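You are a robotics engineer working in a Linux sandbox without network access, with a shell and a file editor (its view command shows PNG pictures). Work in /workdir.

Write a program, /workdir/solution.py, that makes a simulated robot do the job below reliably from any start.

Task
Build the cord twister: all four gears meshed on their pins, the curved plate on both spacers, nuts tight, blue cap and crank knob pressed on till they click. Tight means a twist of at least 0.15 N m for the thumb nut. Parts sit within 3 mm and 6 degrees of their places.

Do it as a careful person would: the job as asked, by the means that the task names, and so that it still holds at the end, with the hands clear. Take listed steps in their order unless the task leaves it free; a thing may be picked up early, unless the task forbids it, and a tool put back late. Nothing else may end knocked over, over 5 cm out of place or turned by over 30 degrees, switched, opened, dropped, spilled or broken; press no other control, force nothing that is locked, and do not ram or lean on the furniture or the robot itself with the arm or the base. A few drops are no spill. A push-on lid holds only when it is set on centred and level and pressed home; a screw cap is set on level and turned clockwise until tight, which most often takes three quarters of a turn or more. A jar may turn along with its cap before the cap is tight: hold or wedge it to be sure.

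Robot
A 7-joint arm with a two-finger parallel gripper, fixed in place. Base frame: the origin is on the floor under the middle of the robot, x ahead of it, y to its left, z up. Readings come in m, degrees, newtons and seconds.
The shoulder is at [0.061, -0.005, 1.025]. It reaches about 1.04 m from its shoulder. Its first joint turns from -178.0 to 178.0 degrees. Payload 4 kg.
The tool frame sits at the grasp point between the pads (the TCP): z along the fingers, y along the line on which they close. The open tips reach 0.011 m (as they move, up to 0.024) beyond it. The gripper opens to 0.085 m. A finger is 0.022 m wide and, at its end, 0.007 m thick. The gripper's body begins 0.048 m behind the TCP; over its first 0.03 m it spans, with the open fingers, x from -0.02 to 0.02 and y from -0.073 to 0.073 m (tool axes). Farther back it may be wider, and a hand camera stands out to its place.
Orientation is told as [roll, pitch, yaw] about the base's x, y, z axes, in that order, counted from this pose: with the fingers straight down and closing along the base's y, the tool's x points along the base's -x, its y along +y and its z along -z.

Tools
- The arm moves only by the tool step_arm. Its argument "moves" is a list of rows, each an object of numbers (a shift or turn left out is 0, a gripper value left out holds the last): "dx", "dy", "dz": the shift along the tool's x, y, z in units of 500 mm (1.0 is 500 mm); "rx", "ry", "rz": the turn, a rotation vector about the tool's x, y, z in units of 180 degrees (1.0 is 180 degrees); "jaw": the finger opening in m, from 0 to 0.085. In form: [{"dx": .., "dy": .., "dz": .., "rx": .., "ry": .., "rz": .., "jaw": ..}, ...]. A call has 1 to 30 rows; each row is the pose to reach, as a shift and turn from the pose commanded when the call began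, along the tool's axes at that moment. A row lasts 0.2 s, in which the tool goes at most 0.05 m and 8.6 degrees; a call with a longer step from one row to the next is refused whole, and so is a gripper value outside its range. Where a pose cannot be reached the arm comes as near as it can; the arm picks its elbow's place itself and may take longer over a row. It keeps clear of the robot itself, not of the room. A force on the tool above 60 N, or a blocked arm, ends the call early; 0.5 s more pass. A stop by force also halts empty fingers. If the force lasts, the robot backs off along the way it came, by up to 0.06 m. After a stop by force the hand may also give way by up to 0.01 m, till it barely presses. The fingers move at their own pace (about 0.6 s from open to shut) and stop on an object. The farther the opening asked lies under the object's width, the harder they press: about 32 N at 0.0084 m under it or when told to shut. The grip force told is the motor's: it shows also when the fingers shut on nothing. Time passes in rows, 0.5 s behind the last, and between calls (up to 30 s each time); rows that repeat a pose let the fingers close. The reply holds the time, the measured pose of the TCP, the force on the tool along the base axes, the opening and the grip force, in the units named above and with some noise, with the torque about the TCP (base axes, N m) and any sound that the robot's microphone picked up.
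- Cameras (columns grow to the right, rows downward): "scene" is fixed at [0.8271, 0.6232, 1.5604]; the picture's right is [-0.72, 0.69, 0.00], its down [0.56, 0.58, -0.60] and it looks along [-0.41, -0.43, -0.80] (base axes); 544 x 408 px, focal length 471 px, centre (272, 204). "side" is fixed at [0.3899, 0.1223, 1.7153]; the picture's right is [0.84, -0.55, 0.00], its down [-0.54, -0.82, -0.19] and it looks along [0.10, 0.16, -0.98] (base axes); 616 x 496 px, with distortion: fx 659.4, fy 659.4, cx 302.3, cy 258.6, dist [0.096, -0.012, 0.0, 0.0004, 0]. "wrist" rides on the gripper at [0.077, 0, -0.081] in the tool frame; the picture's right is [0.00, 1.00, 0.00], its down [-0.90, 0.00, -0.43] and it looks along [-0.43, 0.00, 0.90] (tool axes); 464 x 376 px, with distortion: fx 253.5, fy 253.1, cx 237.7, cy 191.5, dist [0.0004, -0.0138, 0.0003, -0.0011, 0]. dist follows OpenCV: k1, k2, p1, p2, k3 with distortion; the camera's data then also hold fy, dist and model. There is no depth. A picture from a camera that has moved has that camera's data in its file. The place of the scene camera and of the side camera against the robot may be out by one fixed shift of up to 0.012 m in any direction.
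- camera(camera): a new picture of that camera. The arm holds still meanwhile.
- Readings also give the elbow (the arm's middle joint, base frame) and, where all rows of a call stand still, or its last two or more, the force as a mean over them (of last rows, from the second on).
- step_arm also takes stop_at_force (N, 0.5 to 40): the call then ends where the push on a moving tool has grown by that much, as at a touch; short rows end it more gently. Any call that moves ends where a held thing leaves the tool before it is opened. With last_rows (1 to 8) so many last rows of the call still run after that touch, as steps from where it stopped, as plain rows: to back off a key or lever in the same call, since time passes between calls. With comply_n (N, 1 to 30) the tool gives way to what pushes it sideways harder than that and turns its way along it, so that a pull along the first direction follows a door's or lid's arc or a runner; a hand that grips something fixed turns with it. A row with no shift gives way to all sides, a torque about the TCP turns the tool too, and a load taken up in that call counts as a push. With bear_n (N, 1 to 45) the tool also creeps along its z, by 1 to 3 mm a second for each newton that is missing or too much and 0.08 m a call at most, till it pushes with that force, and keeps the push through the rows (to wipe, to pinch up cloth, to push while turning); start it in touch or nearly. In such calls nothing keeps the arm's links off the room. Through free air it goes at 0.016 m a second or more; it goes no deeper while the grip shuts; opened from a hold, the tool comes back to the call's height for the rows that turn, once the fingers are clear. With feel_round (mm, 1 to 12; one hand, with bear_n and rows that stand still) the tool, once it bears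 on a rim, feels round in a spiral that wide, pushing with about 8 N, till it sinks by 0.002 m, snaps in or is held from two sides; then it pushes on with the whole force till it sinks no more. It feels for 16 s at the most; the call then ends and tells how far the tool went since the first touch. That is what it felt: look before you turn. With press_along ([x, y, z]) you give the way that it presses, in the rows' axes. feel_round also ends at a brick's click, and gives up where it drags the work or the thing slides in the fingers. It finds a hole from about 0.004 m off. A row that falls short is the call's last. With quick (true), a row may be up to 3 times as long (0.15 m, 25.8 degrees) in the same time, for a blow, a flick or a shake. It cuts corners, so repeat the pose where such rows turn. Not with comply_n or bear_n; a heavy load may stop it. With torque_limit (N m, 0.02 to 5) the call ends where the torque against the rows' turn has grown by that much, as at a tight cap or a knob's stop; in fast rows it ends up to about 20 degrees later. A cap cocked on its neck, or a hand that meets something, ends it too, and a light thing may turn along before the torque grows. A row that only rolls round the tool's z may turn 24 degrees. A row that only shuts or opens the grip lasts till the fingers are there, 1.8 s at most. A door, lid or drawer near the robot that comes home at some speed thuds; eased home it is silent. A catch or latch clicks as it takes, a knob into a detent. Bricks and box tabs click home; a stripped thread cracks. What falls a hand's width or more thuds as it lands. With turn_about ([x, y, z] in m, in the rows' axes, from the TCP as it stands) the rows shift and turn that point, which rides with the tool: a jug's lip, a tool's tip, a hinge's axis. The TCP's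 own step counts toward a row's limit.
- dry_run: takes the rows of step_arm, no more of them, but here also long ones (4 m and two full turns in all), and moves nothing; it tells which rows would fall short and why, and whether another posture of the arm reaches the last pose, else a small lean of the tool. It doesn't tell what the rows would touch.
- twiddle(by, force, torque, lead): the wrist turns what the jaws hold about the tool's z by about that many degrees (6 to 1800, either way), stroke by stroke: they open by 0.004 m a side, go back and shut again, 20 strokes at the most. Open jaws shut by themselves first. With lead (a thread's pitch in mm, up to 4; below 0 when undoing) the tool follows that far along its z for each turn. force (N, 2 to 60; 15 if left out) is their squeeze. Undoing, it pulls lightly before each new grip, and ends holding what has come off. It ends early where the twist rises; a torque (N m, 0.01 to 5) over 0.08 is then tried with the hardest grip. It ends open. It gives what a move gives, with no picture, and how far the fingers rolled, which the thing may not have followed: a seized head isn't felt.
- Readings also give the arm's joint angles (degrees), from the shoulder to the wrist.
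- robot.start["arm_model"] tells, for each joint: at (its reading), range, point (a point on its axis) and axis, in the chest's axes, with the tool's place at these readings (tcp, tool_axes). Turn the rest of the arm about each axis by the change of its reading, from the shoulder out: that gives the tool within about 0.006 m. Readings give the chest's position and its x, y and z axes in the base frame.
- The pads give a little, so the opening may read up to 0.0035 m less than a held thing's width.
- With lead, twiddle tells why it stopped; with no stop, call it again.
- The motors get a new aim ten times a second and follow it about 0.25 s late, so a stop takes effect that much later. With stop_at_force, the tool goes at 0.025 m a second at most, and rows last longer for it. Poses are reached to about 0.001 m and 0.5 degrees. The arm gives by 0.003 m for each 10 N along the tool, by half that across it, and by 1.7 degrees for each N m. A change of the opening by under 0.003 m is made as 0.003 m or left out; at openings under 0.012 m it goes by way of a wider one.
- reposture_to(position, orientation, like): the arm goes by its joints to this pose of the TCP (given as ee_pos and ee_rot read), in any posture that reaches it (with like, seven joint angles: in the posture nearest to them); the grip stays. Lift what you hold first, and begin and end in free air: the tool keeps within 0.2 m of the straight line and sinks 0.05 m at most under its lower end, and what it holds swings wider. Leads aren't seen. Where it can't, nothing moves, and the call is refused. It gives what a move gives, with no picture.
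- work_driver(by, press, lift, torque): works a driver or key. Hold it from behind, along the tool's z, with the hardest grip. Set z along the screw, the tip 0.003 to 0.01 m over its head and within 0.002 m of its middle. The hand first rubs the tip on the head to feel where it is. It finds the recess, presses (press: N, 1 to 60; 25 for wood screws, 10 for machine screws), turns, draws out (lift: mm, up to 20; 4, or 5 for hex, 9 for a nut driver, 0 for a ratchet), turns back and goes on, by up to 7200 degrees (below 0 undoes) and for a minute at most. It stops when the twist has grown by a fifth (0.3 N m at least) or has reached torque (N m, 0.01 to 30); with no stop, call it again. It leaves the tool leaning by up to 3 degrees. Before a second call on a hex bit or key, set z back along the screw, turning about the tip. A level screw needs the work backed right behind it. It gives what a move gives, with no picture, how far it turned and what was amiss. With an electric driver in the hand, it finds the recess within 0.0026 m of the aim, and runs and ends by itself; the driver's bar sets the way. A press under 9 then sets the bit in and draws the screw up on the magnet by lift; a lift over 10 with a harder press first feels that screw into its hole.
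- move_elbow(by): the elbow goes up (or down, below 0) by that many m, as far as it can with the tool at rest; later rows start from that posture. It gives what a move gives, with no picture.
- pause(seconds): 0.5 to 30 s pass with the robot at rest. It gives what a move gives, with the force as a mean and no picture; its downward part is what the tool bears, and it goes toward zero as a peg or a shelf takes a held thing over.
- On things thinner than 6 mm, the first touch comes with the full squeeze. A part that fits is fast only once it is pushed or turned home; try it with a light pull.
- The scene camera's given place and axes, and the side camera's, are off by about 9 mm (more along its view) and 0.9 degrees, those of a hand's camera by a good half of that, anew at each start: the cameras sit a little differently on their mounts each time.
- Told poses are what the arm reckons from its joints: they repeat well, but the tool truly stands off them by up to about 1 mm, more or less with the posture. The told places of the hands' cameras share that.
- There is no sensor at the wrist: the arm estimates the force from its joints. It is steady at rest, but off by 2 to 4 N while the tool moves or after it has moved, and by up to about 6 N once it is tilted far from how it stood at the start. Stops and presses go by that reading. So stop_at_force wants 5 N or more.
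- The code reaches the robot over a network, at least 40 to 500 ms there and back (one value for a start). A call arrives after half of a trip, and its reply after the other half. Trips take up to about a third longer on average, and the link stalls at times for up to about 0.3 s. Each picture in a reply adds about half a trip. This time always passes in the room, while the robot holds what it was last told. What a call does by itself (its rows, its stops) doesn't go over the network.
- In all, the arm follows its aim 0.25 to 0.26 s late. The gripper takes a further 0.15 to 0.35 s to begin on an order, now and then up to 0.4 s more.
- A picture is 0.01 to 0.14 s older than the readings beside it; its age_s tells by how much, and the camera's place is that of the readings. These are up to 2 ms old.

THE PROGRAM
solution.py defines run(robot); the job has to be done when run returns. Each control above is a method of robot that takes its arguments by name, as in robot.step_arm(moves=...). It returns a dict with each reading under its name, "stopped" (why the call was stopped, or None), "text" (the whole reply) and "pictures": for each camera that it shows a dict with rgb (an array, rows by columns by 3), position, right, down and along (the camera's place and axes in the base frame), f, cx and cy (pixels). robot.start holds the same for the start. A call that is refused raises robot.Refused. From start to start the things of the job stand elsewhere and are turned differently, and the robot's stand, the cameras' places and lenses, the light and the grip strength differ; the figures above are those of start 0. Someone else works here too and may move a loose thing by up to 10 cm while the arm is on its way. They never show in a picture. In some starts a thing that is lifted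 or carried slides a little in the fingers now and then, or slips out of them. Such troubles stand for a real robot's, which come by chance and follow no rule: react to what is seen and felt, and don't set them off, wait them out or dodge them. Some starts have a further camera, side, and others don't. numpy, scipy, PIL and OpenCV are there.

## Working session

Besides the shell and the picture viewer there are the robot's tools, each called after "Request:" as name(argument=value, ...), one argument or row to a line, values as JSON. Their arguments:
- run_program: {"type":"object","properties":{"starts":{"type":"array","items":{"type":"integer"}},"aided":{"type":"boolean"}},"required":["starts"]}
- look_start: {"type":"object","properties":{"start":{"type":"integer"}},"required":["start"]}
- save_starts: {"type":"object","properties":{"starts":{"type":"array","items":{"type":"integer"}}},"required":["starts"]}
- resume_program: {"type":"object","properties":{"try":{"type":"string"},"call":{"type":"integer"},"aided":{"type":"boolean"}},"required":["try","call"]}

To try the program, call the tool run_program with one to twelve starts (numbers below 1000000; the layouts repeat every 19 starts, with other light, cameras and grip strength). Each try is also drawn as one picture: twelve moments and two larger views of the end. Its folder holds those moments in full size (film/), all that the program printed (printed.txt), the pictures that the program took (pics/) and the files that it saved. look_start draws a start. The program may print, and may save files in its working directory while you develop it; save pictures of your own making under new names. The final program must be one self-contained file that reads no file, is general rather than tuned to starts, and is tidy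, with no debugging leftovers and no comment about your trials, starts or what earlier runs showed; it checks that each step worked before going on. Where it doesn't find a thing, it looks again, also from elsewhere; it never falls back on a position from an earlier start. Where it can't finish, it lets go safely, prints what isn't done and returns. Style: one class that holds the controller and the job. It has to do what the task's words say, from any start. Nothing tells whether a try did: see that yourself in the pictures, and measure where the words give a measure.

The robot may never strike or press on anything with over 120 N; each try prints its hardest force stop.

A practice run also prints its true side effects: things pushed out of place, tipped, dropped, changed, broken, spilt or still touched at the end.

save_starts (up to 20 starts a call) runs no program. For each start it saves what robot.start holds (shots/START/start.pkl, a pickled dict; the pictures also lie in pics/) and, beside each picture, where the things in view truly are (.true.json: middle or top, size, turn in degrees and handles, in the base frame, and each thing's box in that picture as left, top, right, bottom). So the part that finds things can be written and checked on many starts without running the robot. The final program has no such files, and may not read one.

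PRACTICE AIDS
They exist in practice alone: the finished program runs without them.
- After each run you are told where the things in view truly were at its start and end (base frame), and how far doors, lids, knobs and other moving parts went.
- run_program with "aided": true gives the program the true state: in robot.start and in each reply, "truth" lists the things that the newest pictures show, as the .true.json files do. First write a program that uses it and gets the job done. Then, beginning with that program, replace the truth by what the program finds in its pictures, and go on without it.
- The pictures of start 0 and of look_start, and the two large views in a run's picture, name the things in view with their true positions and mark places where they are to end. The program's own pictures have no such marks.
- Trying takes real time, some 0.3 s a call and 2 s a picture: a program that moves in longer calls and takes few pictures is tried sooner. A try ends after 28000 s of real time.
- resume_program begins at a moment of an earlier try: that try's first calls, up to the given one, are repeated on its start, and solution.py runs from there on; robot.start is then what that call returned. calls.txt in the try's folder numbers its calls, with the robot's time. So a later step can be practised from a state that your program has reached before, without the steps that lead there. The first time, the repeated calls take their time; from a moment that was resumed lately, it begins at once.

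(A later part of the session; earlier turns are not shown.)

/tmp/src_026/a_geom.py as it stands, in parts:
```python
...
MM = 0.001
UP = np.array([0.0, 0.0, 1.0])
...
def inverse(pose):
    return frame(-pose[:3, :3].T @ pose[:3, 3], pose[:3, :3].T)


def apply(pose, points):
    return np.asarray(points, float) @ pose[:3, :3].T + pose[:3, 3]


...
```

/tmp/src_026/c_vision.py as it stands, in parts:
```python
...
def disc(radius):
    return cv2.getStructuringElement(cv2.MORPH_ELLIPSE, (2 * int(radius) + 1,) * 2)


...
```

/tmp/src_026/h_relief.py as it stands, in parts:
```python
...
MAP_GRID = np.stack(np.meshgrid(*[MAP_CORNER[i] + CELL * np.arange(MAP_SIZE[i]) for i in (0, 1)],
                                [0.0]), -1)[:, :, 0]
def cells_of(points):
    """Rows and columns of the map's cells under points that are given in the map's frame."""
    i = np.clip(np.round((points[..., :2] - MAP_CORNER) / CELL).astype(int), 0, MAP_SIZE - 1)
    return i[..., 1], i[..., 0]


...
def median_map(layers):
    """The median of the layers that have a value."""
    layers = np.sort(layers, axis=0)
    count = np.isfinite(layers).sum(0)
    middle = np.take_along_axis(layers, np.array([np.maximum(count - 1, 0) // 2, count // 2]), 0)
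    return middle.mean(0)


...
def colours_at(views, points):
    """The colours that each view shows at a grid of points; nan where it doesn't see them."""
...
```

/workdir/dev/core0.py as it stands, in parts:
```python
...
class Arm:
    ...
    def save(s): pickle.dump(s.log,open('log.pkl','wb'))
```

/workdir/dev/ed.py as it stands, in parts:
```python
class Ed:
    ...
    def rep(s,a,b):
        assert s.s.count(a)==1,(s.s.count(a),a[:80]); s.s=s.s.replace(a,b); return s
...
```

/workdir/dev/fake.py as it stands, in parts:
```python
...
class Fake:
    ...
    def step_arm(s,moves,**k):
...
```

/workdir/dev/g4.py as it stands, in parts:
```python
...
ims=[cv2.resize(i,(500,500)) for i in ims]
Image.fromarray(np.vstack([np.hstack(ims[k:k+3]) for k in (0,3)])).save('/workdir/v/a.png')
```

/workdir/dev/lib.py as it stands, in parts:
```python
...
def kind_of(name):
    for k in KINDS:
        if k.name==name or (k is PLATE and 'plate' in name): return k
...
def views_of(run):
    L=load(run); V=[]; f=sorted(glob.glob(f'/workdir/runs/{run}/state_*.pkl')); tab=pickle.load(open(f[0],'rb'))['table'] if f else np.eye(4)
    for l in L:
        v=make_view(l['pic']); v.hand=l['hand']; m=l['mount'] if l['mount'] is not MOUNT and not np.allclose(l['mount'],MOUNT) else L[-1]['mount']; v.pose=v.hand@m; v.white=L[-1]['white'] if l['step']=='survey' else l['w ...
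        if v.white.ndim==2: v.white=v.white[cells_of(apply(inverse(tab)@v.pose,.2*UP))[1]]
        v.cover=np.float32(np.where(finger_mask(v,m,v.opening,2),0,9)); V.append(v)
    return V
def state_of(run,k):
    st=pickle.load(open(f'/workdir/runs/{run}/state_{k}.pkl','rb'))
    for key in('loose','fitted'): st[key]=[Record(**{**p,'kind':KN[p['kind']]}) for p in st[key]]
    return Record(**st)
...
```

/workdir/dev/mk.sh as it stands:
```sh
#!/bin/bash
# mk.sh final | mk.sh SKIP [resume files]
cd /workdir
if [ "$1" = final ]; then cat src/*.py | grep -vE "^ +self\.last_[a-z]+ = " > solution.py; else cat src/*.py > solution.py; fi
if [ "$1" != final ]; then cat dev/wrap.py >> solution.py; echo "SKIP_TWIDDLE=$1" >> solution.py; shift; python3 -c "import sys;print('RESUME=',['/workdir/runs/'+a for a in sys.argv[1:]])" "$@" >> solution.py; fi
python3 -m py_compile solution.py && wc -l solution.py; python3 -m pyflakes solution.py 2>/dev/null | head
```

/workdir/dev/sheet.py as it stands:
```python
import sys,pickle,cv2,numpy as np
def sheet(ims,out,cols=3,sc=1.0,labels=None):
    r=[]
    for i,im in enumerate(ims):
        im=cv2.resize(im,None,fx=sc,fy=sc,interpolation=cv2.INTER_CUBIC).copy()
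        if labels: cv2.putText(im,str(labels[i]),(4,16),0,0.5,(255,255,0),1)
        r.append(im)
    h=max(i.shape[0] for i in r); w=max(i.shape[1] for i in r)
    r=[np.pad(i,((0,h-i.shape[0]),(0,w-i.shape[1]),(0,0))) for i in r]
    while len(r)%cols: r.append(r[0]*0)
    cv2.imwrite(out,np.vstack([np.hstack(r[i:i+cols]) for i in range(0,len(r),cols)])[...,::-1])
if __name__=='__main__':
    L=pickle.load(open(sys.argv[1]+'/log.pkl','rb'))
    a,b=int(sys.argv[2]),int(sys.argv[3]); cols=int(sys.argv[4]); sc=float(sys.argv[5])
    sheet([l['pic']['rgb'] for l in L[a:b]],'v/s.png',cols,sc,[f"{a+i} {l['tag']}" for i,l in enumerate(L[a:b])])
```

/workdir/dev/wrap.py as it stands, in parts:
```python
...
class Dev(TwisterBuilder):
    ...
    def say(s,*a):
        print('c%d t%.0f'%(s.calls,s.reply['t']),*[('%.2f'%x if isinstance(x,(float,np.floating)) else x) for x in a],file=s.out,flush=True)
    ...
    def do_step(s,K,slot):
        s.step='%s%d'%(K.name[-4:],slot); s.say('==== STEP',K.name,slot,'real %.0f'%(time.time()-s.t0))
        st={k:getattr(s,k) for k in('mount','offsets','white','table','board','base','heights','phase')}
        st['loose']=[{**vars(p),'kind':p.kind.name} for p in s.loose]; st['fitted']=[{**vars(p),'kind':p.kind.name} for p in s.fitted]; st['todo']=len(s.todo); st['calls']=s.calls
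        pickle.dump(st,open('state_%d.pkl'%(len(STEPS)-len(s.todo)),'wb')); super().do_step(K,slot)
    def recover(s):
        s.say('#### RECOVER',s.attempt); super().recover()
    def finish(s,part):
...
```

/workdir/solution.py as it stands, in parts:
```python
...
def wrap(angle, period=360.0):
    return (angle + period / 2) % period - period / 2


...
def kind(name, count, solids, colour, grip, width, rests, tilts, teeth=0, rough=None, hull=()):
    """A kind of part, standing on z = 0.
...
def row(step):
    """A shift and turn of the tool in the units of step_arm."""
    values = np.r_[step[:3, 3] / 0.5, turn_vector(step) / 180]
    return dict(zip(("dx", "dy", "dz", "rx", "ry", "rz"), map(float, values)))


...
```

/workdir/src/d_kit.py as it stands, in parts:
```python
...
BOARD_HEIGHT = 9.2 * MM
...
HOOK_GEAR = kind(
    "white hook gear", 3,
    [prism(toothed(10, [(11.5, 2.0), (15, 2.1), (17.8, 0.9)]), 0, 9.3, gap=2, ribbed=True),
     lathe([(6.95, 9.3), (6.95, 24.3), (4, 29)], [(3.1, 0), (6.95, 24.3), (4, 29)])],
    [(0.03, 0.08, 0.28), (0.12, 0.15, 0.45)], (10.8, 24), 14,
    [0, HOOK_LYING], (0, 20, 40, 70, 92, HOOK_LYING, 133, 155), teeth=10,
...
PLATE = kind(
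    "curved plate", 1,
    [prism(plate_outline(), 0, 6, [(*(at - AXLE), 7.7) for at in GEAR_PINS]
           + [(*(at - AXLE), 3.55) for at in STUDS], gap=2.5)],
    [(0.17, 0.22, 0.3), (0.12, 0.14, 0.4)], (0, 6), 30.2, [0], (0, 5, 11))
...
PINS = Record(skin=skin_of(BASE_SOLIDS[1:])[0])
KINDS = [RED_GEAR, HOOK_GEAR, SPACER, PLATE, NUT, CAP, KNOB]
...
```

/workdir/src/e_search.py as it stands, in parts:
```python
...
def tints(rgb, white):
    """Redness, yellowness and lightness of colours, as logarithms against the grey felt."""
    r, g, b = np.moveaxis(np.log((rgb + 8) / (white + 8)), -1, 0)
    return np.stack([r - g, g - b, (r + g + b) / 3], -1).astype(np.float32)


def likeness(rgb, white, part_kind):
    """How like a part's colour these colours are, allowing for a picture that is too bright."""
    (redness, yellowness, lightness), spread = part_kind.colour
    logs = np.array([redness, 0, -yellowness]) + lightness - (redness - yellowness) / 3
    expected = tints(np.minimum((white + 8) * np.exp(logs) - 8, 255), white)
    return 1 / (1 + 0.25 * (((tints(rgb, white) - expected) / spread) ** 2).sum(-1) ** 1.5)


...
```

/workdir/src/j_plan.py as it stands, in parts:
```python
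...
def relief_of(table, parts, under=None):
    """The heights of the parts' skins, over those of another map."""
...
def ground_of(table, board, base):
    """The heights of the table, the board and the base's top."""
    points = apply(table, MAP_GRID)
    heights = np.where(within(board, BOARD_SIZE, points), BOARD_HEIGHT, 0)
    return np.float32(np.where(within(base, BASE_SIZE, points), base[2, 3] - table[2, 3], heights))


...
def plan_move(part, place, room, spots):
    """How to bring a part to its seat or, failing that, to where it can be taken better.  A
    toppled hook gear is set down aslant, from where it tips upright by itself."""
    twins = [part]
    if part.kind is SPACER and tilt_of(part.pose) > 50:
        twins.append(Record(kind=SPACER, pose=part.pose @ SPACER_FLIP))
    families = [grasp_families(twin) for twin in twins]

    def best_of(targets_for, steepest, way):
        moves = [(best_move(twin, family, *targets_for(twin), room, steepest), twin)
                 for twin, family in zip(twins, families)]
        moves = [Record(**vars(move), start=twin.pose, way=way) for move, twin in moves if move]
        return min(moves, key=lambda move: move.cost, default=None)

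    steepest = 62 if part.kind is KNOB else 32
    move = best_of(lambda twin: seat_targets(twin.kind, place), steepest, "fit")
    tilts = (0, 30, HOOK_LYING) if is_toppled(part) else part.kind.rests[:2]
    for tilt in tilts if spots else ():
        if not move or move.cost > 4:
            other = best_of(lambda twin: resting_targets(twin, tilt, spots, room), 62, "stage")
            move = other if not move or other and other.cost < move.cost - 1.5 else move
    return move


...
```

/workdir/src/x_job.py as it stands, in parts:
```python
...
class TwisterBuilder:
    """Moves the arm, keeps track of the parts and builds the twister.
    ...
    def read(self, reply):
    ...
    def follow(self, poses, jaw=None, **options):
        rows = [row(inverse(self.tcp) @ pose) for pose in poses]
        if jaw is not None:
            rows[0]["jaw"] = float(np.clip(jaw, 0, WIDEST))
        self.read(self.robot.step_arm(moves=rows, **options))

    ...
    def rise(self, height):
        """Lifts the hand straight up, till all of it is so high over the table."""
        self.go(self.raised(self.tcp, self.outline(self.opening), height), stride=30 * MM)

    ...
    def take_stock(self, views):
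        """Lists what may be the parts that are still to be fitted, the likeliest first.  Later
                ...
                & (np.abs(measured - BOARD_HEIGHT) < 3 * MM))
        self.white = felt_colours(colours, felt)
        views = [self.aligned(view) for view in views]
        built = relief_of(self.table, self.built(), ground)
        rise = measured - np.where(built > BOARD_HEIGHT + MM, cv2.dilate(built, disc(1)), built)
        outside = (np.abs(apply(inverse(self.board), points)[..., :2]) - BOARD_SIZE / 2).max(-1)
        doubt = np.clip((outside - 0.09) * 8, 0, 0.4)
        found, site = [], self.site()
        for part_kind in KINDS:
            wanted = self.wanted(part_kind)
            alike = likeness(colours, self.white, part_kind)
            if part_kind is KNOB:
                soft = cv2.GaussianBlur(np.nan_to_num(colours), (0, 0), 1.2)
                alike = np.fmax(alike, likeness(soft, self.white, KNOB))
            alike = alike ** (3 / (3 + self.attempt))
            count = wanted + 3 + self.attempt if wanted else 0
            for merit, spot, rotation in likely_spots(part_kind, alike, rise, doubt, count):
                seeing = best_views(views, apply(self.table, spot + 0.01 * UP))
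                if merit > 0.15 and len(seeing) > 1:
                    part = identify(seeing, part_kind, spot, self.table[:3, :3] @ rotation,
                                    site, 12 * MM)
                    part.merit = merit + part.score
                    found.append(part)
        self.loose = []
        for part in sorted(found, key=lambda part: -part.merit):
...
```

```bash
cd /workdir && export OMP_NUM_THREADS=1 && sed -i 's/(0, 30, HOOK_LYING) if is_toppled/(30, HOOK_LYING) if is_toppled/' src/j_plan.py && cat > dev/g7.py <<'EOF'
# first-survey stock against the truth
exec(open('/workdir/dev/lib.py').read())
exec(open('/workdir/src/x_job.py').read())
import types
for run in sys.argv[1:]:
    V=views_of(run); st=state_of(run,0); W=[v for v in V if v.l['tag']=='sweep'][:13]
    T={}
    for v in W:
        for t in v.l['truth'] or []:
            if kind_of(t['name']) and not any(k[0]==t['name'] and np.linalg.norm(np.array(k[1])-t['centre'])<.004 for k in T): T[(t['name'],tuple(t['centre']))]=t
    b=TwisterBuilder.__new__(TwisterBuilder); b.__dict__.update(vars(st)); b.attempt=0; b.fitted=[]
    b.aligned=lambda v:(setattr(v,'white',b.white[cells_of(apply(inverse(b.table)@v.pose,.2*UP))[1]]),v)[1]
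    rec=[]; _ls=likely_spots
    def likely_spots(K,*a):
        S=_ls(K,*a); rec.append((K,S)); return S
    t0=time.time(); b.take_stock(W); likely_spots=_ls; out=[]
    for t in T.values():
        K=kind_of(t['name']); c=np.array(t['centre']); L=[p for p in b.loose if p.kind is K]
        d=[np.linalg.norm((apply(p.pose,[0,.0254,0] if K is PLATE else [0,0,K.top/2])-c)[:2]) for p in L]
        k=int(np.argmin(d)) if d else -1
        if k<0 or d[k]>.012 or k>=K.count:
            S=[s for Q,s in rec if Q is K][0]; ds=[np.linalg.norm((apply(b.table,s[1])-c)[:2]) for s in S]; j=int(np.argmin(ds))
            out.append('%s@%d,%d t%s rank%d d%.0f spot#%d m%.2f d%.0f'%(K.name[-9:],*(apply(inverse(b.table),c)[:2]*1e3),t.get('tilt'),k,d[k]*1e3 if d else 0,j,S[j][0],ds[j]*1e3))
    print(run,'%.0fs'%(time.time()-t0),' | '.join(out),flush=True)
EOF
(python3 dev/g7.py $(cd runs; ls -d 026_*) > /tmp/a.txt 2>&1 & python3 dev/g7.py $(cd runs; ls -d 025_*) > /tmp/b.txt 2>&1; wait; cat /tmp/a.txt /tmp/b.txt)
```

```text
026_start230 27s 
026_start241 27s 
026_start304 28s 
026_start318 26s 
026_start320 27s 
026_start321 29s 
026_start322 26s 
026_start324 28s 
026_start337 27s 
026_start339 28s hook gear@304,-113 t0 rank1 d322 spot#5 m0.43 d137 | hook gear@61,-120 t20 rank0 d220 spot#1 m0.58 d147
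026_start356 26s 
026_start375 26s 
025_start301 26s 
025_start304 27s 
025_start312 28s 
025_start313 27s 
025_start314 27s 
025_start315 27s 
025_start316 28s 
025_start317 26s 
025_start318 26s 
025_start320 26s 
025_start323 26s 
025_start339 29s hook gear@61,-120 t20 rank0 d220 spot#1 m0.58 d147
```

```bash
cd /workdir && export OMP_NUM_THREADS=1 && cat > dev/g8.py <<'EOF'
exec(open('/workdir/dev/lib.py').read())
from PIL import Image
run=sys.argv[1]; K=HOOK_GEAR
V=views_of(run); st=state_of(run,0); W=[v for v in V if v.l['tag']=='sweep'][:13]
table=st.table; ground=ground_of(table,st.board,st.base); points=apply(table,MAP_GRID); measured=np.nan_to_num(st.heights)
level=np.clip(measured-MM,ground+7*MM,ground+25*MM); colours=median_map(colours_at(W,points+level[...,None]*UP))
built=relief_of(table,[Record(kind=PINS,pose=st.base)],ground); rise=measured-np.where(built>BOARD_HEIGHT+MM,cv2.dilate(built,disc(1)),built)
al=likeness(colours,st.white,K)
hm=cv2.applyColorMap(np.uint8(np.clip(rise/.03,0,1)*255),cv2.COLORMAP_TURBO)[...,::-1]; hm[np.isnan(st.heights)]=0
im=np.vstack([np.uint8(np.nan_to_num(colours).clip(0,255)),hm,np.repeat(np.uint8(np.nan_to_num(al)*255)[...,None],3,2)])
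Image.fromarray(cv2.resize(im,None,fx=2,fy=2,interpolation=cv2.INTER_NEAREST)).save('/workdir/v/a.png')
for q in ([304,-113,0],[61,-120,0]):
    r,c=cells_of(np.array(q)*MM); print(st.white[c],colours[r,c+5],tints(colours[r-4:r+5,c-4:c+5],st.white[c]).reshape(-1,3).mean(0),al[r-6:r+7,c-6:c+7].mean(),rise[r-6:r+7,c-6:c+7].mean())
EOF
python3 dev/g8.py 026_start339
```

```text
[195.93 177.3  167.01] [94.89 82.27 68.84] [ 0.01  0.09 -0.01] 0.68446696 0.0061995448
[149.81 135.89 128.95] [254.6  251.31 246.33] [0.01 0.06 0.27] 0.7504106 0.016847793
```

View /workdir/v/a.png

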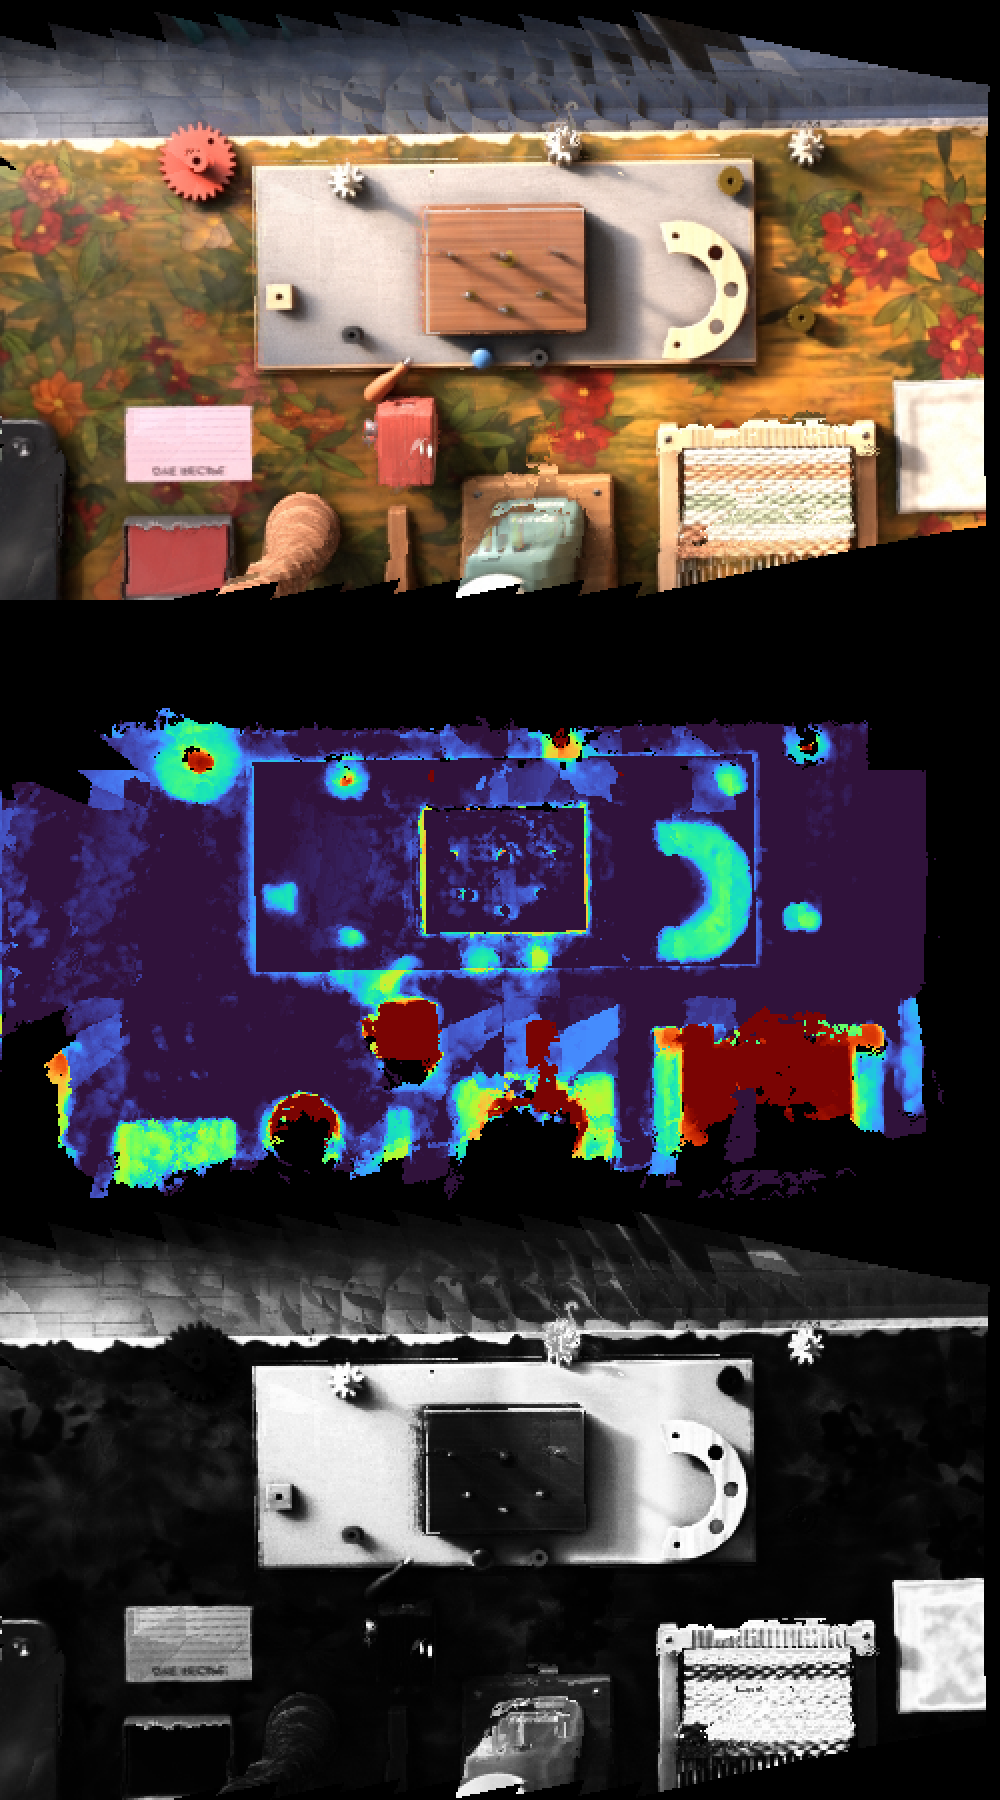

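```bash
cd /workdir && export OMP_NUM_THREADS=1 && python3 - <<'EOF'
exec(open('/workdir/dev/ed.py').read())
with Ed('src/x_job.py') as e:
    e.rep("""        for part_kind in KINDS:
            wanted = self.wanted(part_kind)
            alike""","""        for part_kind in sorted(KINDS, key=lambda other: -other.radius):
            wanted = self.wanted(part_kind)
            taken = relief_of(self.table, [part for part in found if part.merit > 1.25]) > 0
            alike""")
    e.rep("""            for merit, spot, rotation in likely_spots(part_kind, alike, rise, doubt, count):""",
          """            for merit, spot, rotation in likely_spots(part_kind, alike, rise, doubt + taken, count):""")
EOF
(python3 dev/g7.py 026_start339 026_start320 026_start318 026_start321 026_start322 026_start324 026_start230 > /tmp/a.txt 2>&1 & python3 dev/g7.py 025_start339 025_start301 025_start304 025_start312 025_start313 025_start317 025_start323 > /tmp/b.txt 2>&1; wait; cat /tmp/a.txt /tmp/b.txt); grep -n "doubt + taken" src/x_job.py | awk '{print length($0)}'
```

```text
026_start339 27s hook gear@61,-120 t20 rank0 d220 spot#3 m0.44 d138
026_start320 27s 
026_start318 25s 
026_start321 25s 
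026_start322 23s 
026_start324 23s 
026_start230 24s 
025_start339 29s 
025_start301 27s 
025_start304 25s 
025_start312 25s 
025_start313 23s 
025_start317 22s 
025_start323 23s 
104
```

```bash
cd /workdir && export OMP_NUM_THREADS=1 && python3 - <<'EOF'
exec(open('/workdir/dev/ed.py').read())
with Ed('src/x_job.py') as e:
    e.rep("""            taken = relief_of(self.table, [part for part in found if part.merit > 1.25]) > 0
""","")
    e.rep("""            for merit, spot, rotation in likely_spots(part_kind, alike, rise, doubt + taken, count):""",
          """            doubt += relief_of(self.table, [part for part in found if part.merit > 1.25]) > 0
            for merit, spot, rotation in likely_spots(part_kind, alike, rise, doubt, count):""")
with Ed('dev/wrap.py') as e:
    e.rep("""    def recover(s):
""","""    def follow(s,poses,jaw=None,**o):
        if s.held and getattr(s,'drop',False) and not o and any(f.name=='travel' for f in traceback.extract_stack()) and (np.linalg.norm((poses[-1]-s.tcp)[:2,3])>.03 or poses[-1][2,3]<s.tcp[2,3]-.01):
            rows=[row(inverse(s.tcp)@p) for p in poses]; k=int(s.rng.integers(len(rows))); rows[k]['jaw']=min(s.opening+.012,.085); rows+=[{**rows[-1]}]*3
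            n,s.held,s.drop=s.held.kind.name,None,False; s.say('TESTDROP',n,k,len(poses)); s.read(s.robot.step_arm(moves=rows)); raise RuntimeError('test drop of the '+n)
        super().follow(poses,jaw,**o)
    def recover(s):
""")
    e.rep("""        st={k:getattr(s,k)""","""        if not hasattr(s,'rng'): s.rng=np.random.default_rng(int(abs(s.base[0,3])*1e7)%100000)
        s.drop=s.rng.random()<DROP
        st={k:getattr(s,k)""")
with Ed('dev/mk.sh') as e:
    e.rep('echo "SKIP_TWIDDLE=$1"','echo "SKIP_TWIDDLE=$1; DROP=${DROP:-0}"')
EOF
dev/mk.sh 0; timeout 300 python3 dev/fake.py 3 | tail -3; DROP=0.45 dev/mk.sh 0; tail -2 solution.py; awk 'length>100' src/*.py
```

```text
2375 solution.py
The cord twister is built.
real 15.423615455627441
2375 solution.py
SKIP_TWIDDLE=0; DROP=0.45
RESUME= []
```

```bash
cd /workdir && DROP=0.45 dev/mk.sh 1; tail -2 solution.py
```

```text
2375 solution.py
SKIP_TWIDDLE=1; DROP=0.45
RESUME= []
```

Request:
run_program(
  starts=[325,326,327,328,329,330,331,332,333,334,335,336],
  aided=true,
)

```text
start 325: the program ran to its end; ended at 1761 s after 847 calls; force stops 0; side effects: none; picture: runs/028_start325/film.png
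truly, at the start (base frame, m): twister base middle [0.525, 0.383, 0.788], turned -45.0 degrees; big red gear middle [0.272, 0.564, 0.764], turned 40.0 degrees; white hook gear middle [0.675, 0.363, 0.782], turned 138.0 degrees; white hook gear middle [0.331, 0.419, 0.782], turned -133.0 degrees; white hook gear middle [0.61, 0.459, 0.778], turned 162.0 degrees; black spacer middle [0.382, 0.659, 0.757], turned 25.0 degrees; black spacer middle [0.34, 0.628, 0.757], turned -172.0 degrees; curved keeper plate middle [0.682, 0.258, 0.77], turned -135.0 degrees; thumb nut middle [0.755, 0.19, 0.757], turned 75.0 degrees; thumb nut middle [0.655, 0.149, 0.761], turned -8.0 degrees; blue hub cap middle [0.421, 0.538, 0.766], turned 159.0 degrees; crank knob middle [0.546, 0.494, 0.765], turned 47.0 degrees
truly, at the end (base frame, m): twister base middle [0.525, 0.384, 0.788], turned -45.0 degrees; big red gear middle [0.516, 0.375, 0.796], turned -178.0 degrees; white hook gear middle [0.568, 0.375, 0.805], turned -98.0 degrees; white hook gear middle [0.58, 0.463, 0.766], turned 72.0 degrees; white hook gear middle [0.553, 0.411, 0.805], turned -47.0 degrees; black spacer middle [0.382, 0.659, 0.757], turned 25.0 degrees; black spacer middle [0.34, 0.628, 0.757], turned -172.0 degrees; curved keeper plate middle [0.682, 0.258, 0.77], turned -135.0 degrees; thumb nut middle [0.755, 0.19, 0.757], turned 75.0 degrees; thumb nut middle [0.655, 0.149, 0.761], turned -9.0 degrees; blue hub cap middle [0.421, 0.538, 0.766], turned 159.0 degrees; crank knob middle [0.546, 0.494, 0.765], turned 47.0 degrees; grey felt board middle [0.52, 0.379, 0.76], turned -45.0 degrees; counter key middle [0.578, 0.553, 0.807], slid to -0.0 (shut 0.0, open 0.005); winder crank middle [0.676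, 0.492, 0.837], turned to 0.0 degrees (shut 0.0, open 360.0); number wheel middle [0.56, 0.566, 0.777], turned to -0.0 degrees (shut 0.0, open 360.0)
truly, parts that move: counter key slides from 0 (shut) to 5 (open) mm: -0 at the start, -0 to -0 on the way, -0 at the end; number wheel turns from 0 (shut) to 360 (open) degrees: -0 at the start, -0 to -0 on the way, -0 at the end; winder crank turns from 0 (shut) to 360 (open) degrees: 0 at the start, 0 to 0 on the way, 0 at the end; winder spindle turns from 0 (shut) to 360 (open) degrees: 0 at the start, 0 to 0 on the way, 0 at the end; kitchen scale tare button slides from 0 (shut) to 2 (open) mm: -0 at the start, -0 to -0 on the way, -0 at the end; yellow weft row slides from 0 (shut) to 90 (open) mm: 60 at the start, 60 to 60 on the way, 60 at the end
white hook gear: test drop of the white hook gear
white hook gear: the white hook gear isn't where it was
white hook gear: test drop of the white hook gear
white hook gear: the white hook gear isn't where it was
white hook gear: the white hook gear isn't where it was
white hook gear: the white hook gear isn't where it was
white hook gear: the white hook gear isn't where it was
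white hook gear: the white hook gear isn't where it was
white hook gear: the white hook gear isn't where it was
white hook gear: the white hook gear isn't where it was
white hook gear: no white hook gear was found that can be taken
white hook gear: no white hook gear was found that can be taken
white hook gear: the white hook gear isn't where it was
white hook gear: no white hook gear was found that can be taken
white hook gear: no white hook gear was found that can be taken
Not done, as the white hook gear couldn't be fitted. Still to be fitted: white hook gear, black spacer, black spacer, curved plate, thumb nut, thumb nut, blue hub cap, crank knob.

start 326: the program ran to its end; ended at 1417 s after 843 calls; force stops 0; side effects: none; picture: runs/028_start326/film.png
truly, at the start (base frame, m): twister base middle [0.601, 0.303, 0.788], turned -44.0 degrees; big red gear middle [0.482, 0.562, 0.77], turned -162.0 degrees; white hook gear middle [0.504, 0.245, 0.782], turned -73.0 degrees; white hook gear middle [0.684, 0.21, 0.782], turned -44.0 degrees; white hook gear middle [0.593, 0.172, 0.782], turned 98.0 degrees; black spacer middle [0.712, 0.323, 0.766], turned 162.0 degrees; black spacer middle [0.438, 0.464, 0.766], turned -49.0 degrees; curved keeper plate middle [0.76, 0.179, 0.77], turned -134.0 degrees; thumb nut middle [0.671, 0.362, 0.766], turned -120.0 degrees; thumb nut middle [0.667, 0.093, 0.766], turned -30.0 degrees; blue hub cap middle [0.617, 0.411, 0.766], turned -166.0 degrees; crank knob middle [0.372, 0.488, 0.758], turned -67.0 degrees; grey felt board middle [0.596, 0.298, 0.76], turned -44.0 degrees; counter key middle [0.649, 0.483, 0.807], slid to -0.0 (shut 0.0, open 0.005); number wheel middle [0.63,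 0.495, 0.777], turned to -0.0 degrees (shut 0.0, open 360.0); row counter middle [0.636, 0.495, 0.775], turned -45.0 degrees
truly, at the end (base frame, m): twister base middle [0.601, 0.302, 0.788], turned -44.0 degrees; big red gear middle [0.593, 0.294, 0.796], turned -133.0 degrees; white hook gear middle [0.629, 0.331, 0.805], turned -151.0 degrees; white hook gear middle [0.592, 0.345, 0.805], turned 110.0 degrees; white hook gear middle [0.645, 0.295, 0.805], turned -158.0 degrees; black spacer middle [0.552, 0.328, 0.788], turned -139.0 degrees; black spacer middle [0.63, 0.254, 0.788], turned 69.0 degrees; curved keeper plate middle [0.611, 0.312, 0.797], turned -44.0 degrees; thumb nut middle [0.552, 0.329, 0.814], turned 37.0 degrees; thumb nut middle [0.63, 0.254, 0.814], turned -108.0 degrees; blue hub cap middle [0.593, 0.293, 0.818], turned -160.0 degrees; crank knob middle [0.576, 0.276, 0.813], turned -162.0 degrees; grey felt board middle [0.596, 0.297, 0.76], turned -44.0 degrees; winder crank middle [0.746, 0.422, 0.837], turned to 0.0 degrees (shut 0.0, open 360.0); counter key middle [0.649, 0.483, 0.807], slid to -0.0 (shut 0.0, open 0.005); number wheel middle [0.63, 0.495, 0.777], turned to -0.0 degrees (shut 0.0, open 360.0)
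truly, parts that move: counter key slides from 0 (shut) to 5 (open) mm: -0 at the start, -0 to -0 on the way, -0 at the end; number wheel turns from 0 (shut) to 360 (open) degrees: -0 at the start, -0 to -0 on the way, -0 at the end; winder crank turns from 0 (shut) to 360 (open) degrees: 0 at the start, 0 to 0 on the way, 0 at the end; yellow weft row slides from 0 (shut) to 90 (open) mm: 60 at the start, 60 to 60 on the way, 60 at the end; winder spindle turns from 0 (shut) to 360 (open) degrees: 0 at the start, 0 to 0 on the way, 0 at the end; kitchen scale tare button slides from 0 (shut) to 2 (open) mm: -0 at the start, -0 to -0 on the way, -0 at the end
big red gear: the big red gear isn't where it was
white hook gear: test drop of the white hook gear
white hook gear: the white hook gear isn't where it was
white hook gear: the white hook gear slipped out of the fingers
white hook gear: the white hook gear isn't where it was
thumb nut: test drop of the thumb nut
crank knob: the crank knob slipped out of the fingers
The cord twister is built.

start 327: the program ran to its end; ended at 1563 s after 814 calls; force stops 0; side effects: none; picture: runs/028_start327/film.png
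truly, at the start (base frame, m): twister base middle [0.525, 0.383, 0.788], turned -45.0 degrees; big red gear middle [0.292, 0.588, 0.764], turned -43.0 degrees; white hook gear middle [0.698, 0.123, 0.773], turned -21.0 degrees; white hook gear middle [0.551, 0.174, 0.777], turned 163.0 degrees; white hook gear middle [0.667, 0.374, 0.782], turned -129.0 degrees; black spacer middle [0.432, 0.353, 0.766], turned 96.0 degrees; black spacer middle [0.447, 0.598, 0.766], turned 51.0 degrees; curved keeper plate middle [0.682, 0.258, 0.77], turned -135.0 degrees; thumb nut middle [0.559, 0.253, 0.766], turned -52.0 degrees; thumb nut middle [0.625, 0.163, 0.766], turned -45.0 degrees; blue hub cap middle [0.36, 0.483, 0.766], turned 172.0 degrees; crank knob middle [0.37, 0.654, 0.759], turned 29.0 degrees; grey felt board middle [0.52, 0.379, 0.76], turned -45.0 degrees
truly, at the end (base frame, m): twister base middle [0.526, 0.386, 0.788], turned -45.0 degrees; big red gear middle [0.517, 0.377, 0.796], turned -123.0 degrees; white hook gear middle [0.569, 0.377, 0.805], turned 66.0 degrees; white hook gear middle [0.517, 0.429, 0.805], turned -169.0 degrees; white hook gear middle [0.553, 0.414, 0.805], turned 72.0 degrees; black spacer middle [0.554, 0.337, 0.788], turned -169.0 degrees; black spacer middle [0.477, 0.413, 0.788], turned -20.0 degrees; curved keeper plate middle [0.535, 0.395, 0.797], turned -44.0 degrees; thumb nut middle [0.477, 0.413, 0.814], turned 161.0 degrees; thumb nut middle [0.554, 0.337, 0.814], turned 0.0 degrees; blue hub cap middle [0.517, 0.377, 0.818], turned 128.0 degrees; crank knob middle [0.504, 0.357, 0.813], turned -92.0 degrees; grey felt board middle [0.52, 0.38, 0.76], turned -45.0 degrees; winder crank middle [0.676,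 0.492, 0.837], turned to 0.0 degrees (shut 0.0, open 360.0); counter key middle [0.578, 0.553, 0.807], slid to -0.0 (shut 0.0, open 0.005); number wheel middle [0.56, 0.566, 0.777], turned to -0.0 degrees (shut 0.0, open 360.0)
truly, parts that move: counter key slides from 0 (shut) to 5 (open) mm: -0 at the start, -0 to -0 on the way, -0 at the end; number wheel turns from 0 (shut) to 360 (open) degrees: -0 at the start, -0 to -0 on the way, -0 at the end; winder crank turns from 0 (shut) to 360 (open) degrees: 0 at the start, 0 to 0 on the way, 0 at the end; yellow weft row slides from 0 (shut) to 90 (open) mm: 60 at the start, 60 to 60 on the way, 60 at the end; winder spindle turns from 0 (shut) to 360 (open) degrees: 0 at the start, 0 to 0 on the way, 0 at the end; kitchen scale tare button slides from 0 (shut) to 2 (open) mm: -0 at the start, -0 to -0 on the way, -0 at the end
white hook gear: test drop of the white hook gear
white hook gear: the white hook gear slipped out of the fingers
black spacer: test drop of the black spacer
thumb nut: test drop of the thumb nut
thumb nut: test drop of the thumb nut
crank knob: the fingers met something beside the crank knob
The cord twister is built.

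start 328: the program ran to its end; ended at 606 s after 272 calls; force stops 0; side effects: none; picture: runs/028_start328/film.png
truly, at the start (base frame, m): twister base middle [0.312, 0.525, 0.788], turned -45.0 degrees; big red gear middle [0.214, 0.729, 0.773], turned -110.0 degrees; white hook gear middle [0.382, 0.613, 0.778], turned -58.0 degrees; white hook gear middle [0.421, 0.554, 0.782], turned -157.0 degrees; white hook gear middle [0.279, 0.424, 0.782], turned -141.0 degrees; black spacer middle [0.156, 0.627, 0.766], turned 133.0 degrees; black spacer middle [0.095, 0.612, 0.766], turned -81.0 degrees; curved keeper plate middle [0.47, 0.4, 0.77], turned -135.0 degrees; thumb nut middle [0.412, 0.264, 0.761], turned 26.0 degrees; thumb nut middle [0.598, 0.395, 0.757], turned -122.0 degrees; blue hub cap middle [0.162, 0.493, 0.759], turned 117.0 degrees; crank knob middle [0.067, 0.653, 0.762], turned 18.0 degrees; grey felt board middle [0.307, 0.52, 0.76], turned -45.0 degrees; winder crank middle [0.464, 0.634, 0.837], turned to 0.0 degrees (shut 0.0, open 360.0)
truly, at the end (base frame, m): twister base middle [0.312, 0.525, 0.788], turned -45.0 degrees; big red gear middle [0.295, 0.541, 0.816], turned -126.0 degrees; white hook gear middle [0.382, 0.613, 0.778], turned -58.0 degrees; white hook gear middle [0.421, 0.554, 0.782], turned -157.0 degrees; white hook gear middle [0.279, 0.424, 0.782], turned -141.0 degrees; black spacer middle [0.156, 0.627, 0.766], turned 133.0 degrees; black spacer middle [0.095, 0.612, 0.766], turned -81.0 degrees; curved keeper plate middle [0.47, 0.4, 0.77], turned -135.0 degrees; thumb nut middle [0.412, 0.264, 0.761], turned 26.0 degrees; thumb nut middle [0.598, 0.395, 0.757], turned -122.0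 degrees; blue hub cap middle [0.162, 0.493, 0.759], turned 117.0 degrees; crank knob middle [0.067, 0.653, 0.762], turned 25.0 degrees; index card middle [0.208, 0.873, 0.75], turned -45.0 degrees; kitchen scale tare button middle [0.091, 0.975, 0.769], slid to -0.0 (shut 0.0, open 0.002); number wheel middle [0.347, 0.707, 0.777], turned to -0.0 degrees (shut 0.0, open 360.0); counter key middle [0.366, 0.695, 0.807], slid to -0.0 (shut 0.0, open 0.005)
truly, parts that move: winder crank turns from 0 (shut) to 360 (open) degrees: 0 at the start, 0 to 0 on the way, 0 at the end; counter key slides from 0 (shut) to 5 (open) mm: -0 at the start, -0 to -0 on the way, -0 at the end; number wheel turns from 0 (shut) to 360 (open) degrees: -0 at the start, -0 to -0 on the way, -0 at the end; yellow weft row slides from 0 (shut) to 90 (open) mm: 60 at the start, 60 to 60 on the way, 60 at the end; winder spindle turns from 0 (shut) to 360 (open) degrees: 0 at the start, 0 to 0 on the way, 0 at the end; kitchen scale tare button slides from 0 (shut) to 2 (open) mm: -0 at the start, -0 to -0 on the way, -0 at the end
big red gear: test drop of the big red gear
big red gear: no big red gear was found that can be taken
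big red gear: no big red gear was found that can be taken
big red gear: no big red gear was found that can be taken
big red gear: no big red gear was found that can be taken
big red gear: no big red gear was found that can be taken
big red gear: no big red gear was found that can be taken
big red gear: no big red gear was found that can be taken
big red gear: no big red gear was found that can be taken
Not done, as the big red gear couldn't be fitted. Still to be fitted: big red gear, white hook gear, white hook gear, white hook gear, black spacer, black spacer, curved plate, thumb nut, thumb nut, blue hub cap, crank knob.

start 329: the program ran to its end; ended at 941 s after 647 calls; force stops 0; side effects: none; picture: runs/028_start329/film.png
truly, at the start (base frame, m): twister base middle [0.56, 0.348, 0.788], turned -45.0 degrees; big red gear middle [0.477, 0.47, 0.773], turned 135.0 degrees; white hook gear middle [0.834, 0.193, 0.773], turned 51.0 degrees; white hook gear middle [0.766, 0.141, 0.773], turned 175.0 degrees; white hook gear middle [0.54, 0.231, 0.782], turned 61.0 degrees; black spacer middle [0.416, 0.424, 0.766], turned 64.0 degrees; black spacer middle [0.343, 0.427, 0.766], turned -1.0 degrees; curved keeper plate middle [0.718, 0.223, 0.77], turned -135.0 degrees; thumb nut middle [0.401, 0.366, 0.766], turned 123.0 degrees; thumb nut middle [0.696, 0.073, 0.757], turned -160.0 degrees; blue hub cap middle [0.6, 0.466, 0.759], turned -42.0 degrees; crank knob middle [0.355, 0.563, 0.758], turned -152.0 degrees; grey felt board middle [0.555, 0.343, 0.76], turned -45.0 degrees
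truly, at the end (base frame, m): twister base middle [0.56, 0.348, 0.788], turned -45.0 degrees; big red gear middle [0.552, 0.339, 0.796], turned -155.0 degrees; white hook gear middle [0.604, 0.339, 0.805], turned 135.0 degrees; white hook gear middle [0.588, 0.376, 0.805], turned 76.0 degrees; white hook gear middle [0.552, 0.391, 0.805], turned -60.0 degrees; black spacer middle [0.512, 0.375, 0.788], turned 160.0 degrees; black spacer middle [0.588, 0.299, 0.788], turned 65.0 degrees; curved keeper plate middle [0.57, 0.356, 0.797], turned -45.0 degrees; thumb nut middle [0.588, 0.299, 0.814], turned 75.0 degrees; thumb nut middle [0.512, 0.375, 0.814], turned -137.0 degrees; blue hub cap middle [0.552, 0.339, 0.818], turned 50.0 degrees; crank knob middle [0.53, 0.329, 0.813], turned -94.0 degrees; grey felt board middle [0.555, 0.343, 0.76], turned -45.0 degrees; winder crank middle [0.711, 0.457, 0.837], turned to 0.0 degrees (shut 0.0, open 360.0); counter key middle [0.614, 0.518, 0.807], slid to -0.0 (shut 0.0, open 0.005); number wheel middle [0.595, 0.531, 0.777], turned to -0.0 degrees (shut 0.0, open 360.0)
truly, parts that move: counter key slides from 0 (shut) to 5 (open) mm: -0 at the start, -0 to -0 on the way, -0 at the end; winder crank turns from 0 (shut) to 360 (open) degrees: 0 at the start, 0 to 0 on the way, 0 at the end; number wheel turns from 0 (shut) to 360 (open) degrees: -0 at the start, -0 to -0 on the way, -0 at the end; yellow weft row slides from 0 (shut) to 90 (open) mm: 60 at the start, 60 to 60 on the way, 60 at the end; winder spindle turns from 0 (shut) to 360 (open) degrees: 0 at the start, 0 to 0 on the way, 0 at the end; kitchen scale tare button slides from 0 (shut) to 2 (open) mm: -0 at the start, -0 to -0 on the way, -0 at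 the end
big red gear: test drop of the big red gear
white hook gear: test drop of the white hook gear
thumb nut: test drop of the thumb nut
The cord twister is built.

start 330: the program did not end by itself; ended at 764 s after 565 calls; force stops 0; side effects: none; picture: runs/028_start330/film.png
truly, at the start (base frame, m): twister base middle [0.505, 0.321, 0.787], turned -134.0 degrees; big red gear middle [0.408, 0.457, 0.773], turned 63.0 degrees; white hook gear middle [0.689, 0.301, 0.782], turned -45.0 degrees; white hook gear middle [0.589, 0.203, 0.782], turned -4.0 degrees; white hook gear middle [0.748, 0.112, 0.773], turned 88.0 degrees; black spacer middle [0.616, 0.444, 0.757], turned -24.0 degrees; black spacer middle [0.387, 0.363, 0.766], turned 65.0 degrees; curved keeper plate middle [0.718, 0.223, 0.77], turned -135.0 degrees; thumb nut middle [0.689, 0.07, 0.757], turned 89.0 degrees; thumb nut middle [0.641, 0.387, 0.766], turned 57.0 degrees; blue hub cap middle [0.407, 0.606, 0.757], turned 98.0 degrees; crank knob middle [0.281, 0.463, 0.759], turned 178.0 degrees; grey felt board middle [0.555, 0.343, 0.76], turned -45.0 degrees; winder crank middle [0.711, 0.457, 0.837], turned to 0.0 degrees (shut 0.0, open 360.0); counter key middle [0.614, 0.518, 0.807], slid to -0.0 (shut 0.0, open 0.005)
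truly, at the end (base frame, m): twister base middle [0.505, 0.321, 0.787], turned -134.0 degrees; big red gear middle [0.496, 0.329, 0.795], turned 126.0 degrees; white hook gear middle [0.497, 0.277, 0.803], turned 25.0 degrees; white hook gear middle [0.534, 0.292, 0.804], turned -37.0 degrees; white hook gear middle [0.548, 0.33, 0.805], turned 82.0 degrees; black spacer middle [0.456, 0.292, 0.786], turned -160.0 degrees; black spacer middle [0.531, 0.37, 0.788], turned -15.0 degrees; curved keeper plate middle [0.515, 0.312, 0.796], turned -134.0 degrees; thumb nut middle [0.689, 0.07, 0.757], turned 89.0 degrees; thumb nut middle [0.456, 0.292, 0.812], turned -62.0 degrees; blue hub cap middle [0.407, 0.606, 0.757], turned 98.0 degrees; crank knob middle [0.281, 0.463, 0.759], turned 178.0 degrees; grey felt board middle [0.555, 0.343, 0.76], turned -45.0 degrees; counter key middle [0.614, 0.518, 0.807], slid to -0.0 (shut 0.0, open 0.005); number wheel middle [0.595, 0.53, 0.777], turned to -0.0 degrees (shut 0.0, open 360.0); winder crank middle [0.711, 0.457, 0.837], turned to 0.0 degrees (shut 0.0, open 360.0)
truly, parts that move: winder crank turns from 0 (shut) to 360 (open) degrees: 0 at the start, 0 to 0 on the way, 0 at the end; counter key slides from 0 (shut) to 5 (open) mm: -0 at the start, -0 to -0 on the way, -0 at the end; number wheel turns from 0 (shut) to 360 (open) degrees: -0 at the start, -0 to -0 on the way, -0 at the end; yellow weft row slides from 0 (shut) to 90 (open) mm: 60 at the start, 60 to 60 on the way, 60 at the end; winder spindle turns from 0 (shut) to 360 (open) degrees: 0 at the start, 0 to 0 on the way, 0 at the end; kitchen scale tare button slides from 0 (shut) to 2 (open) mm: -0 at the start, -0 to -0 on the way, -0 at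 the end
looking for the base: it isn't to be seen here
black spacer: test drop of the black spacer
curved plate: the curved plate slipped out of the fingers
thumb nut: test drop of the thumb nut
thumb nut: no thumb nut was found that can be taken

start 331: the program ran to its end; ended at 573 s after 299 calls; force stops 0; side effects: none; picture: runs/028_start331/film.png
truly, at the start (base frame, m): twister base middle [0.489, 0.419, 0.788], turned -45.0 degrees; big red gear middle [0.247, 0.607, 0.764], turned 92.0 degrees; white hook gear middle [0.367, 0.505, 0.782], turned 149.0 degrees; white hook gear middle [0.763, 0.257, 0.773], turned 61.0 degrees; white hook gear middle [0.547, 0.236, 0.782], turned 35.0 degrees; black spacer middle [0.389, 0.395, 0.766], turned 159.0 degrees; black spacer middle [0.601, 0.466, 0.757], turned 20.0 degrees; curved keeper plate middle [0.647, 0.294, 0.77], turned -135.0 degrees; thumb nut middle [0.611, 0.175, 0.761], turned -94.0 degrees; thumb nut middle [0.334, 0.419, 0.766], turned 18.0 degrees; blue hub cap middle [0.443, 0.331, 0.766], turned -59.0 degrees; crank knob middle [0.458, 0.607, 0.758], turned 61.0 degrees
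truly, at the end (base frame, m): twister base middle [0.489, 0.419, 0.788], turned -45.0 degrees; big red gear middle [0.457, 0.429, 0.814], turned -177.0 degrees; white hook gear middle [0.367, 0.505, 0.782], turned 149.0 degrees; white hook gear middle [0.763, 0.257, 0.773], turned 61.0 degrees; white hook gear middle [0.547, 0.236, 0.782], turned 35.0 degrees; black spacer middle [0.389, 0.395, 0.766], turned 159.0 degrees; black spacer middle [0.601, 0.466, 0.757], turned 20.0 degrees; curved keeper plate middle [0.647, 0.294, 0.77], turned -135.0 degrees; thumb nut middle [0.611, 0.175, 0.761], turned -94.0 degrees; thumb nut middle [0.334, 0.419, 0.766], turned 18.0 degrees; blue hub cap middle [0.443, 0.331, 0.766], turned -59.0 degrees; crank knob middle [0.458, 0.607, 0.758], turned 61.0 degrees; sponge middle [-0.014, 0.82, 0.766]; kitchen scale tare button middle [0.268, 0.869, 0.769], slid to -0.0 (shut 0.0, open 0.002); index card middle [0.385, 0.767, 0.75], turned -45.0 degrees; kitchen scale middle [0.29, 0.969, 0.759], turned -45.0 degrees
truly, parts that move: counter key slides from 0 (shut) to 5 (open) mm: -0 at the start, -0 to -0 on the way, -0 at the end; number wheel turns from 0 (shut) to 360 (open) degrees: -0 at the start, -0 to -0 on the way, -0 at the end; winder crank turns from 0 (shut) to 360 (open) degrees: 0 at the start, 0 to 0 on the way, 0 at the end; yellow weft row slides from 0 (shut) to 90 (open) mm: 60 at the start, 60 to 60 on the way, 60 at the end; winder spindle turns from 0 (shut) to 360 (open) degrees: 0 at the start, 0 to 0 on the way, 0 at the end; kitchen scale tare button slides from 0 (shut) to 2 (open) mm: -0 at the start, -0 to -0 on the way, -0 at the end
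big red gear: test drop of the big red gear
big red gear: no big red gear was found that can be taken
big red gear: no big red gear was found that can be taken
big red gear: no big red gear was found that can be taken
big red gear: no big red gear was found that can be taken
big red gear: no big red gear was found that can be taken
big red gear: no big red gear was found that can be taken
big red gear: no big red gear was found that can be taken
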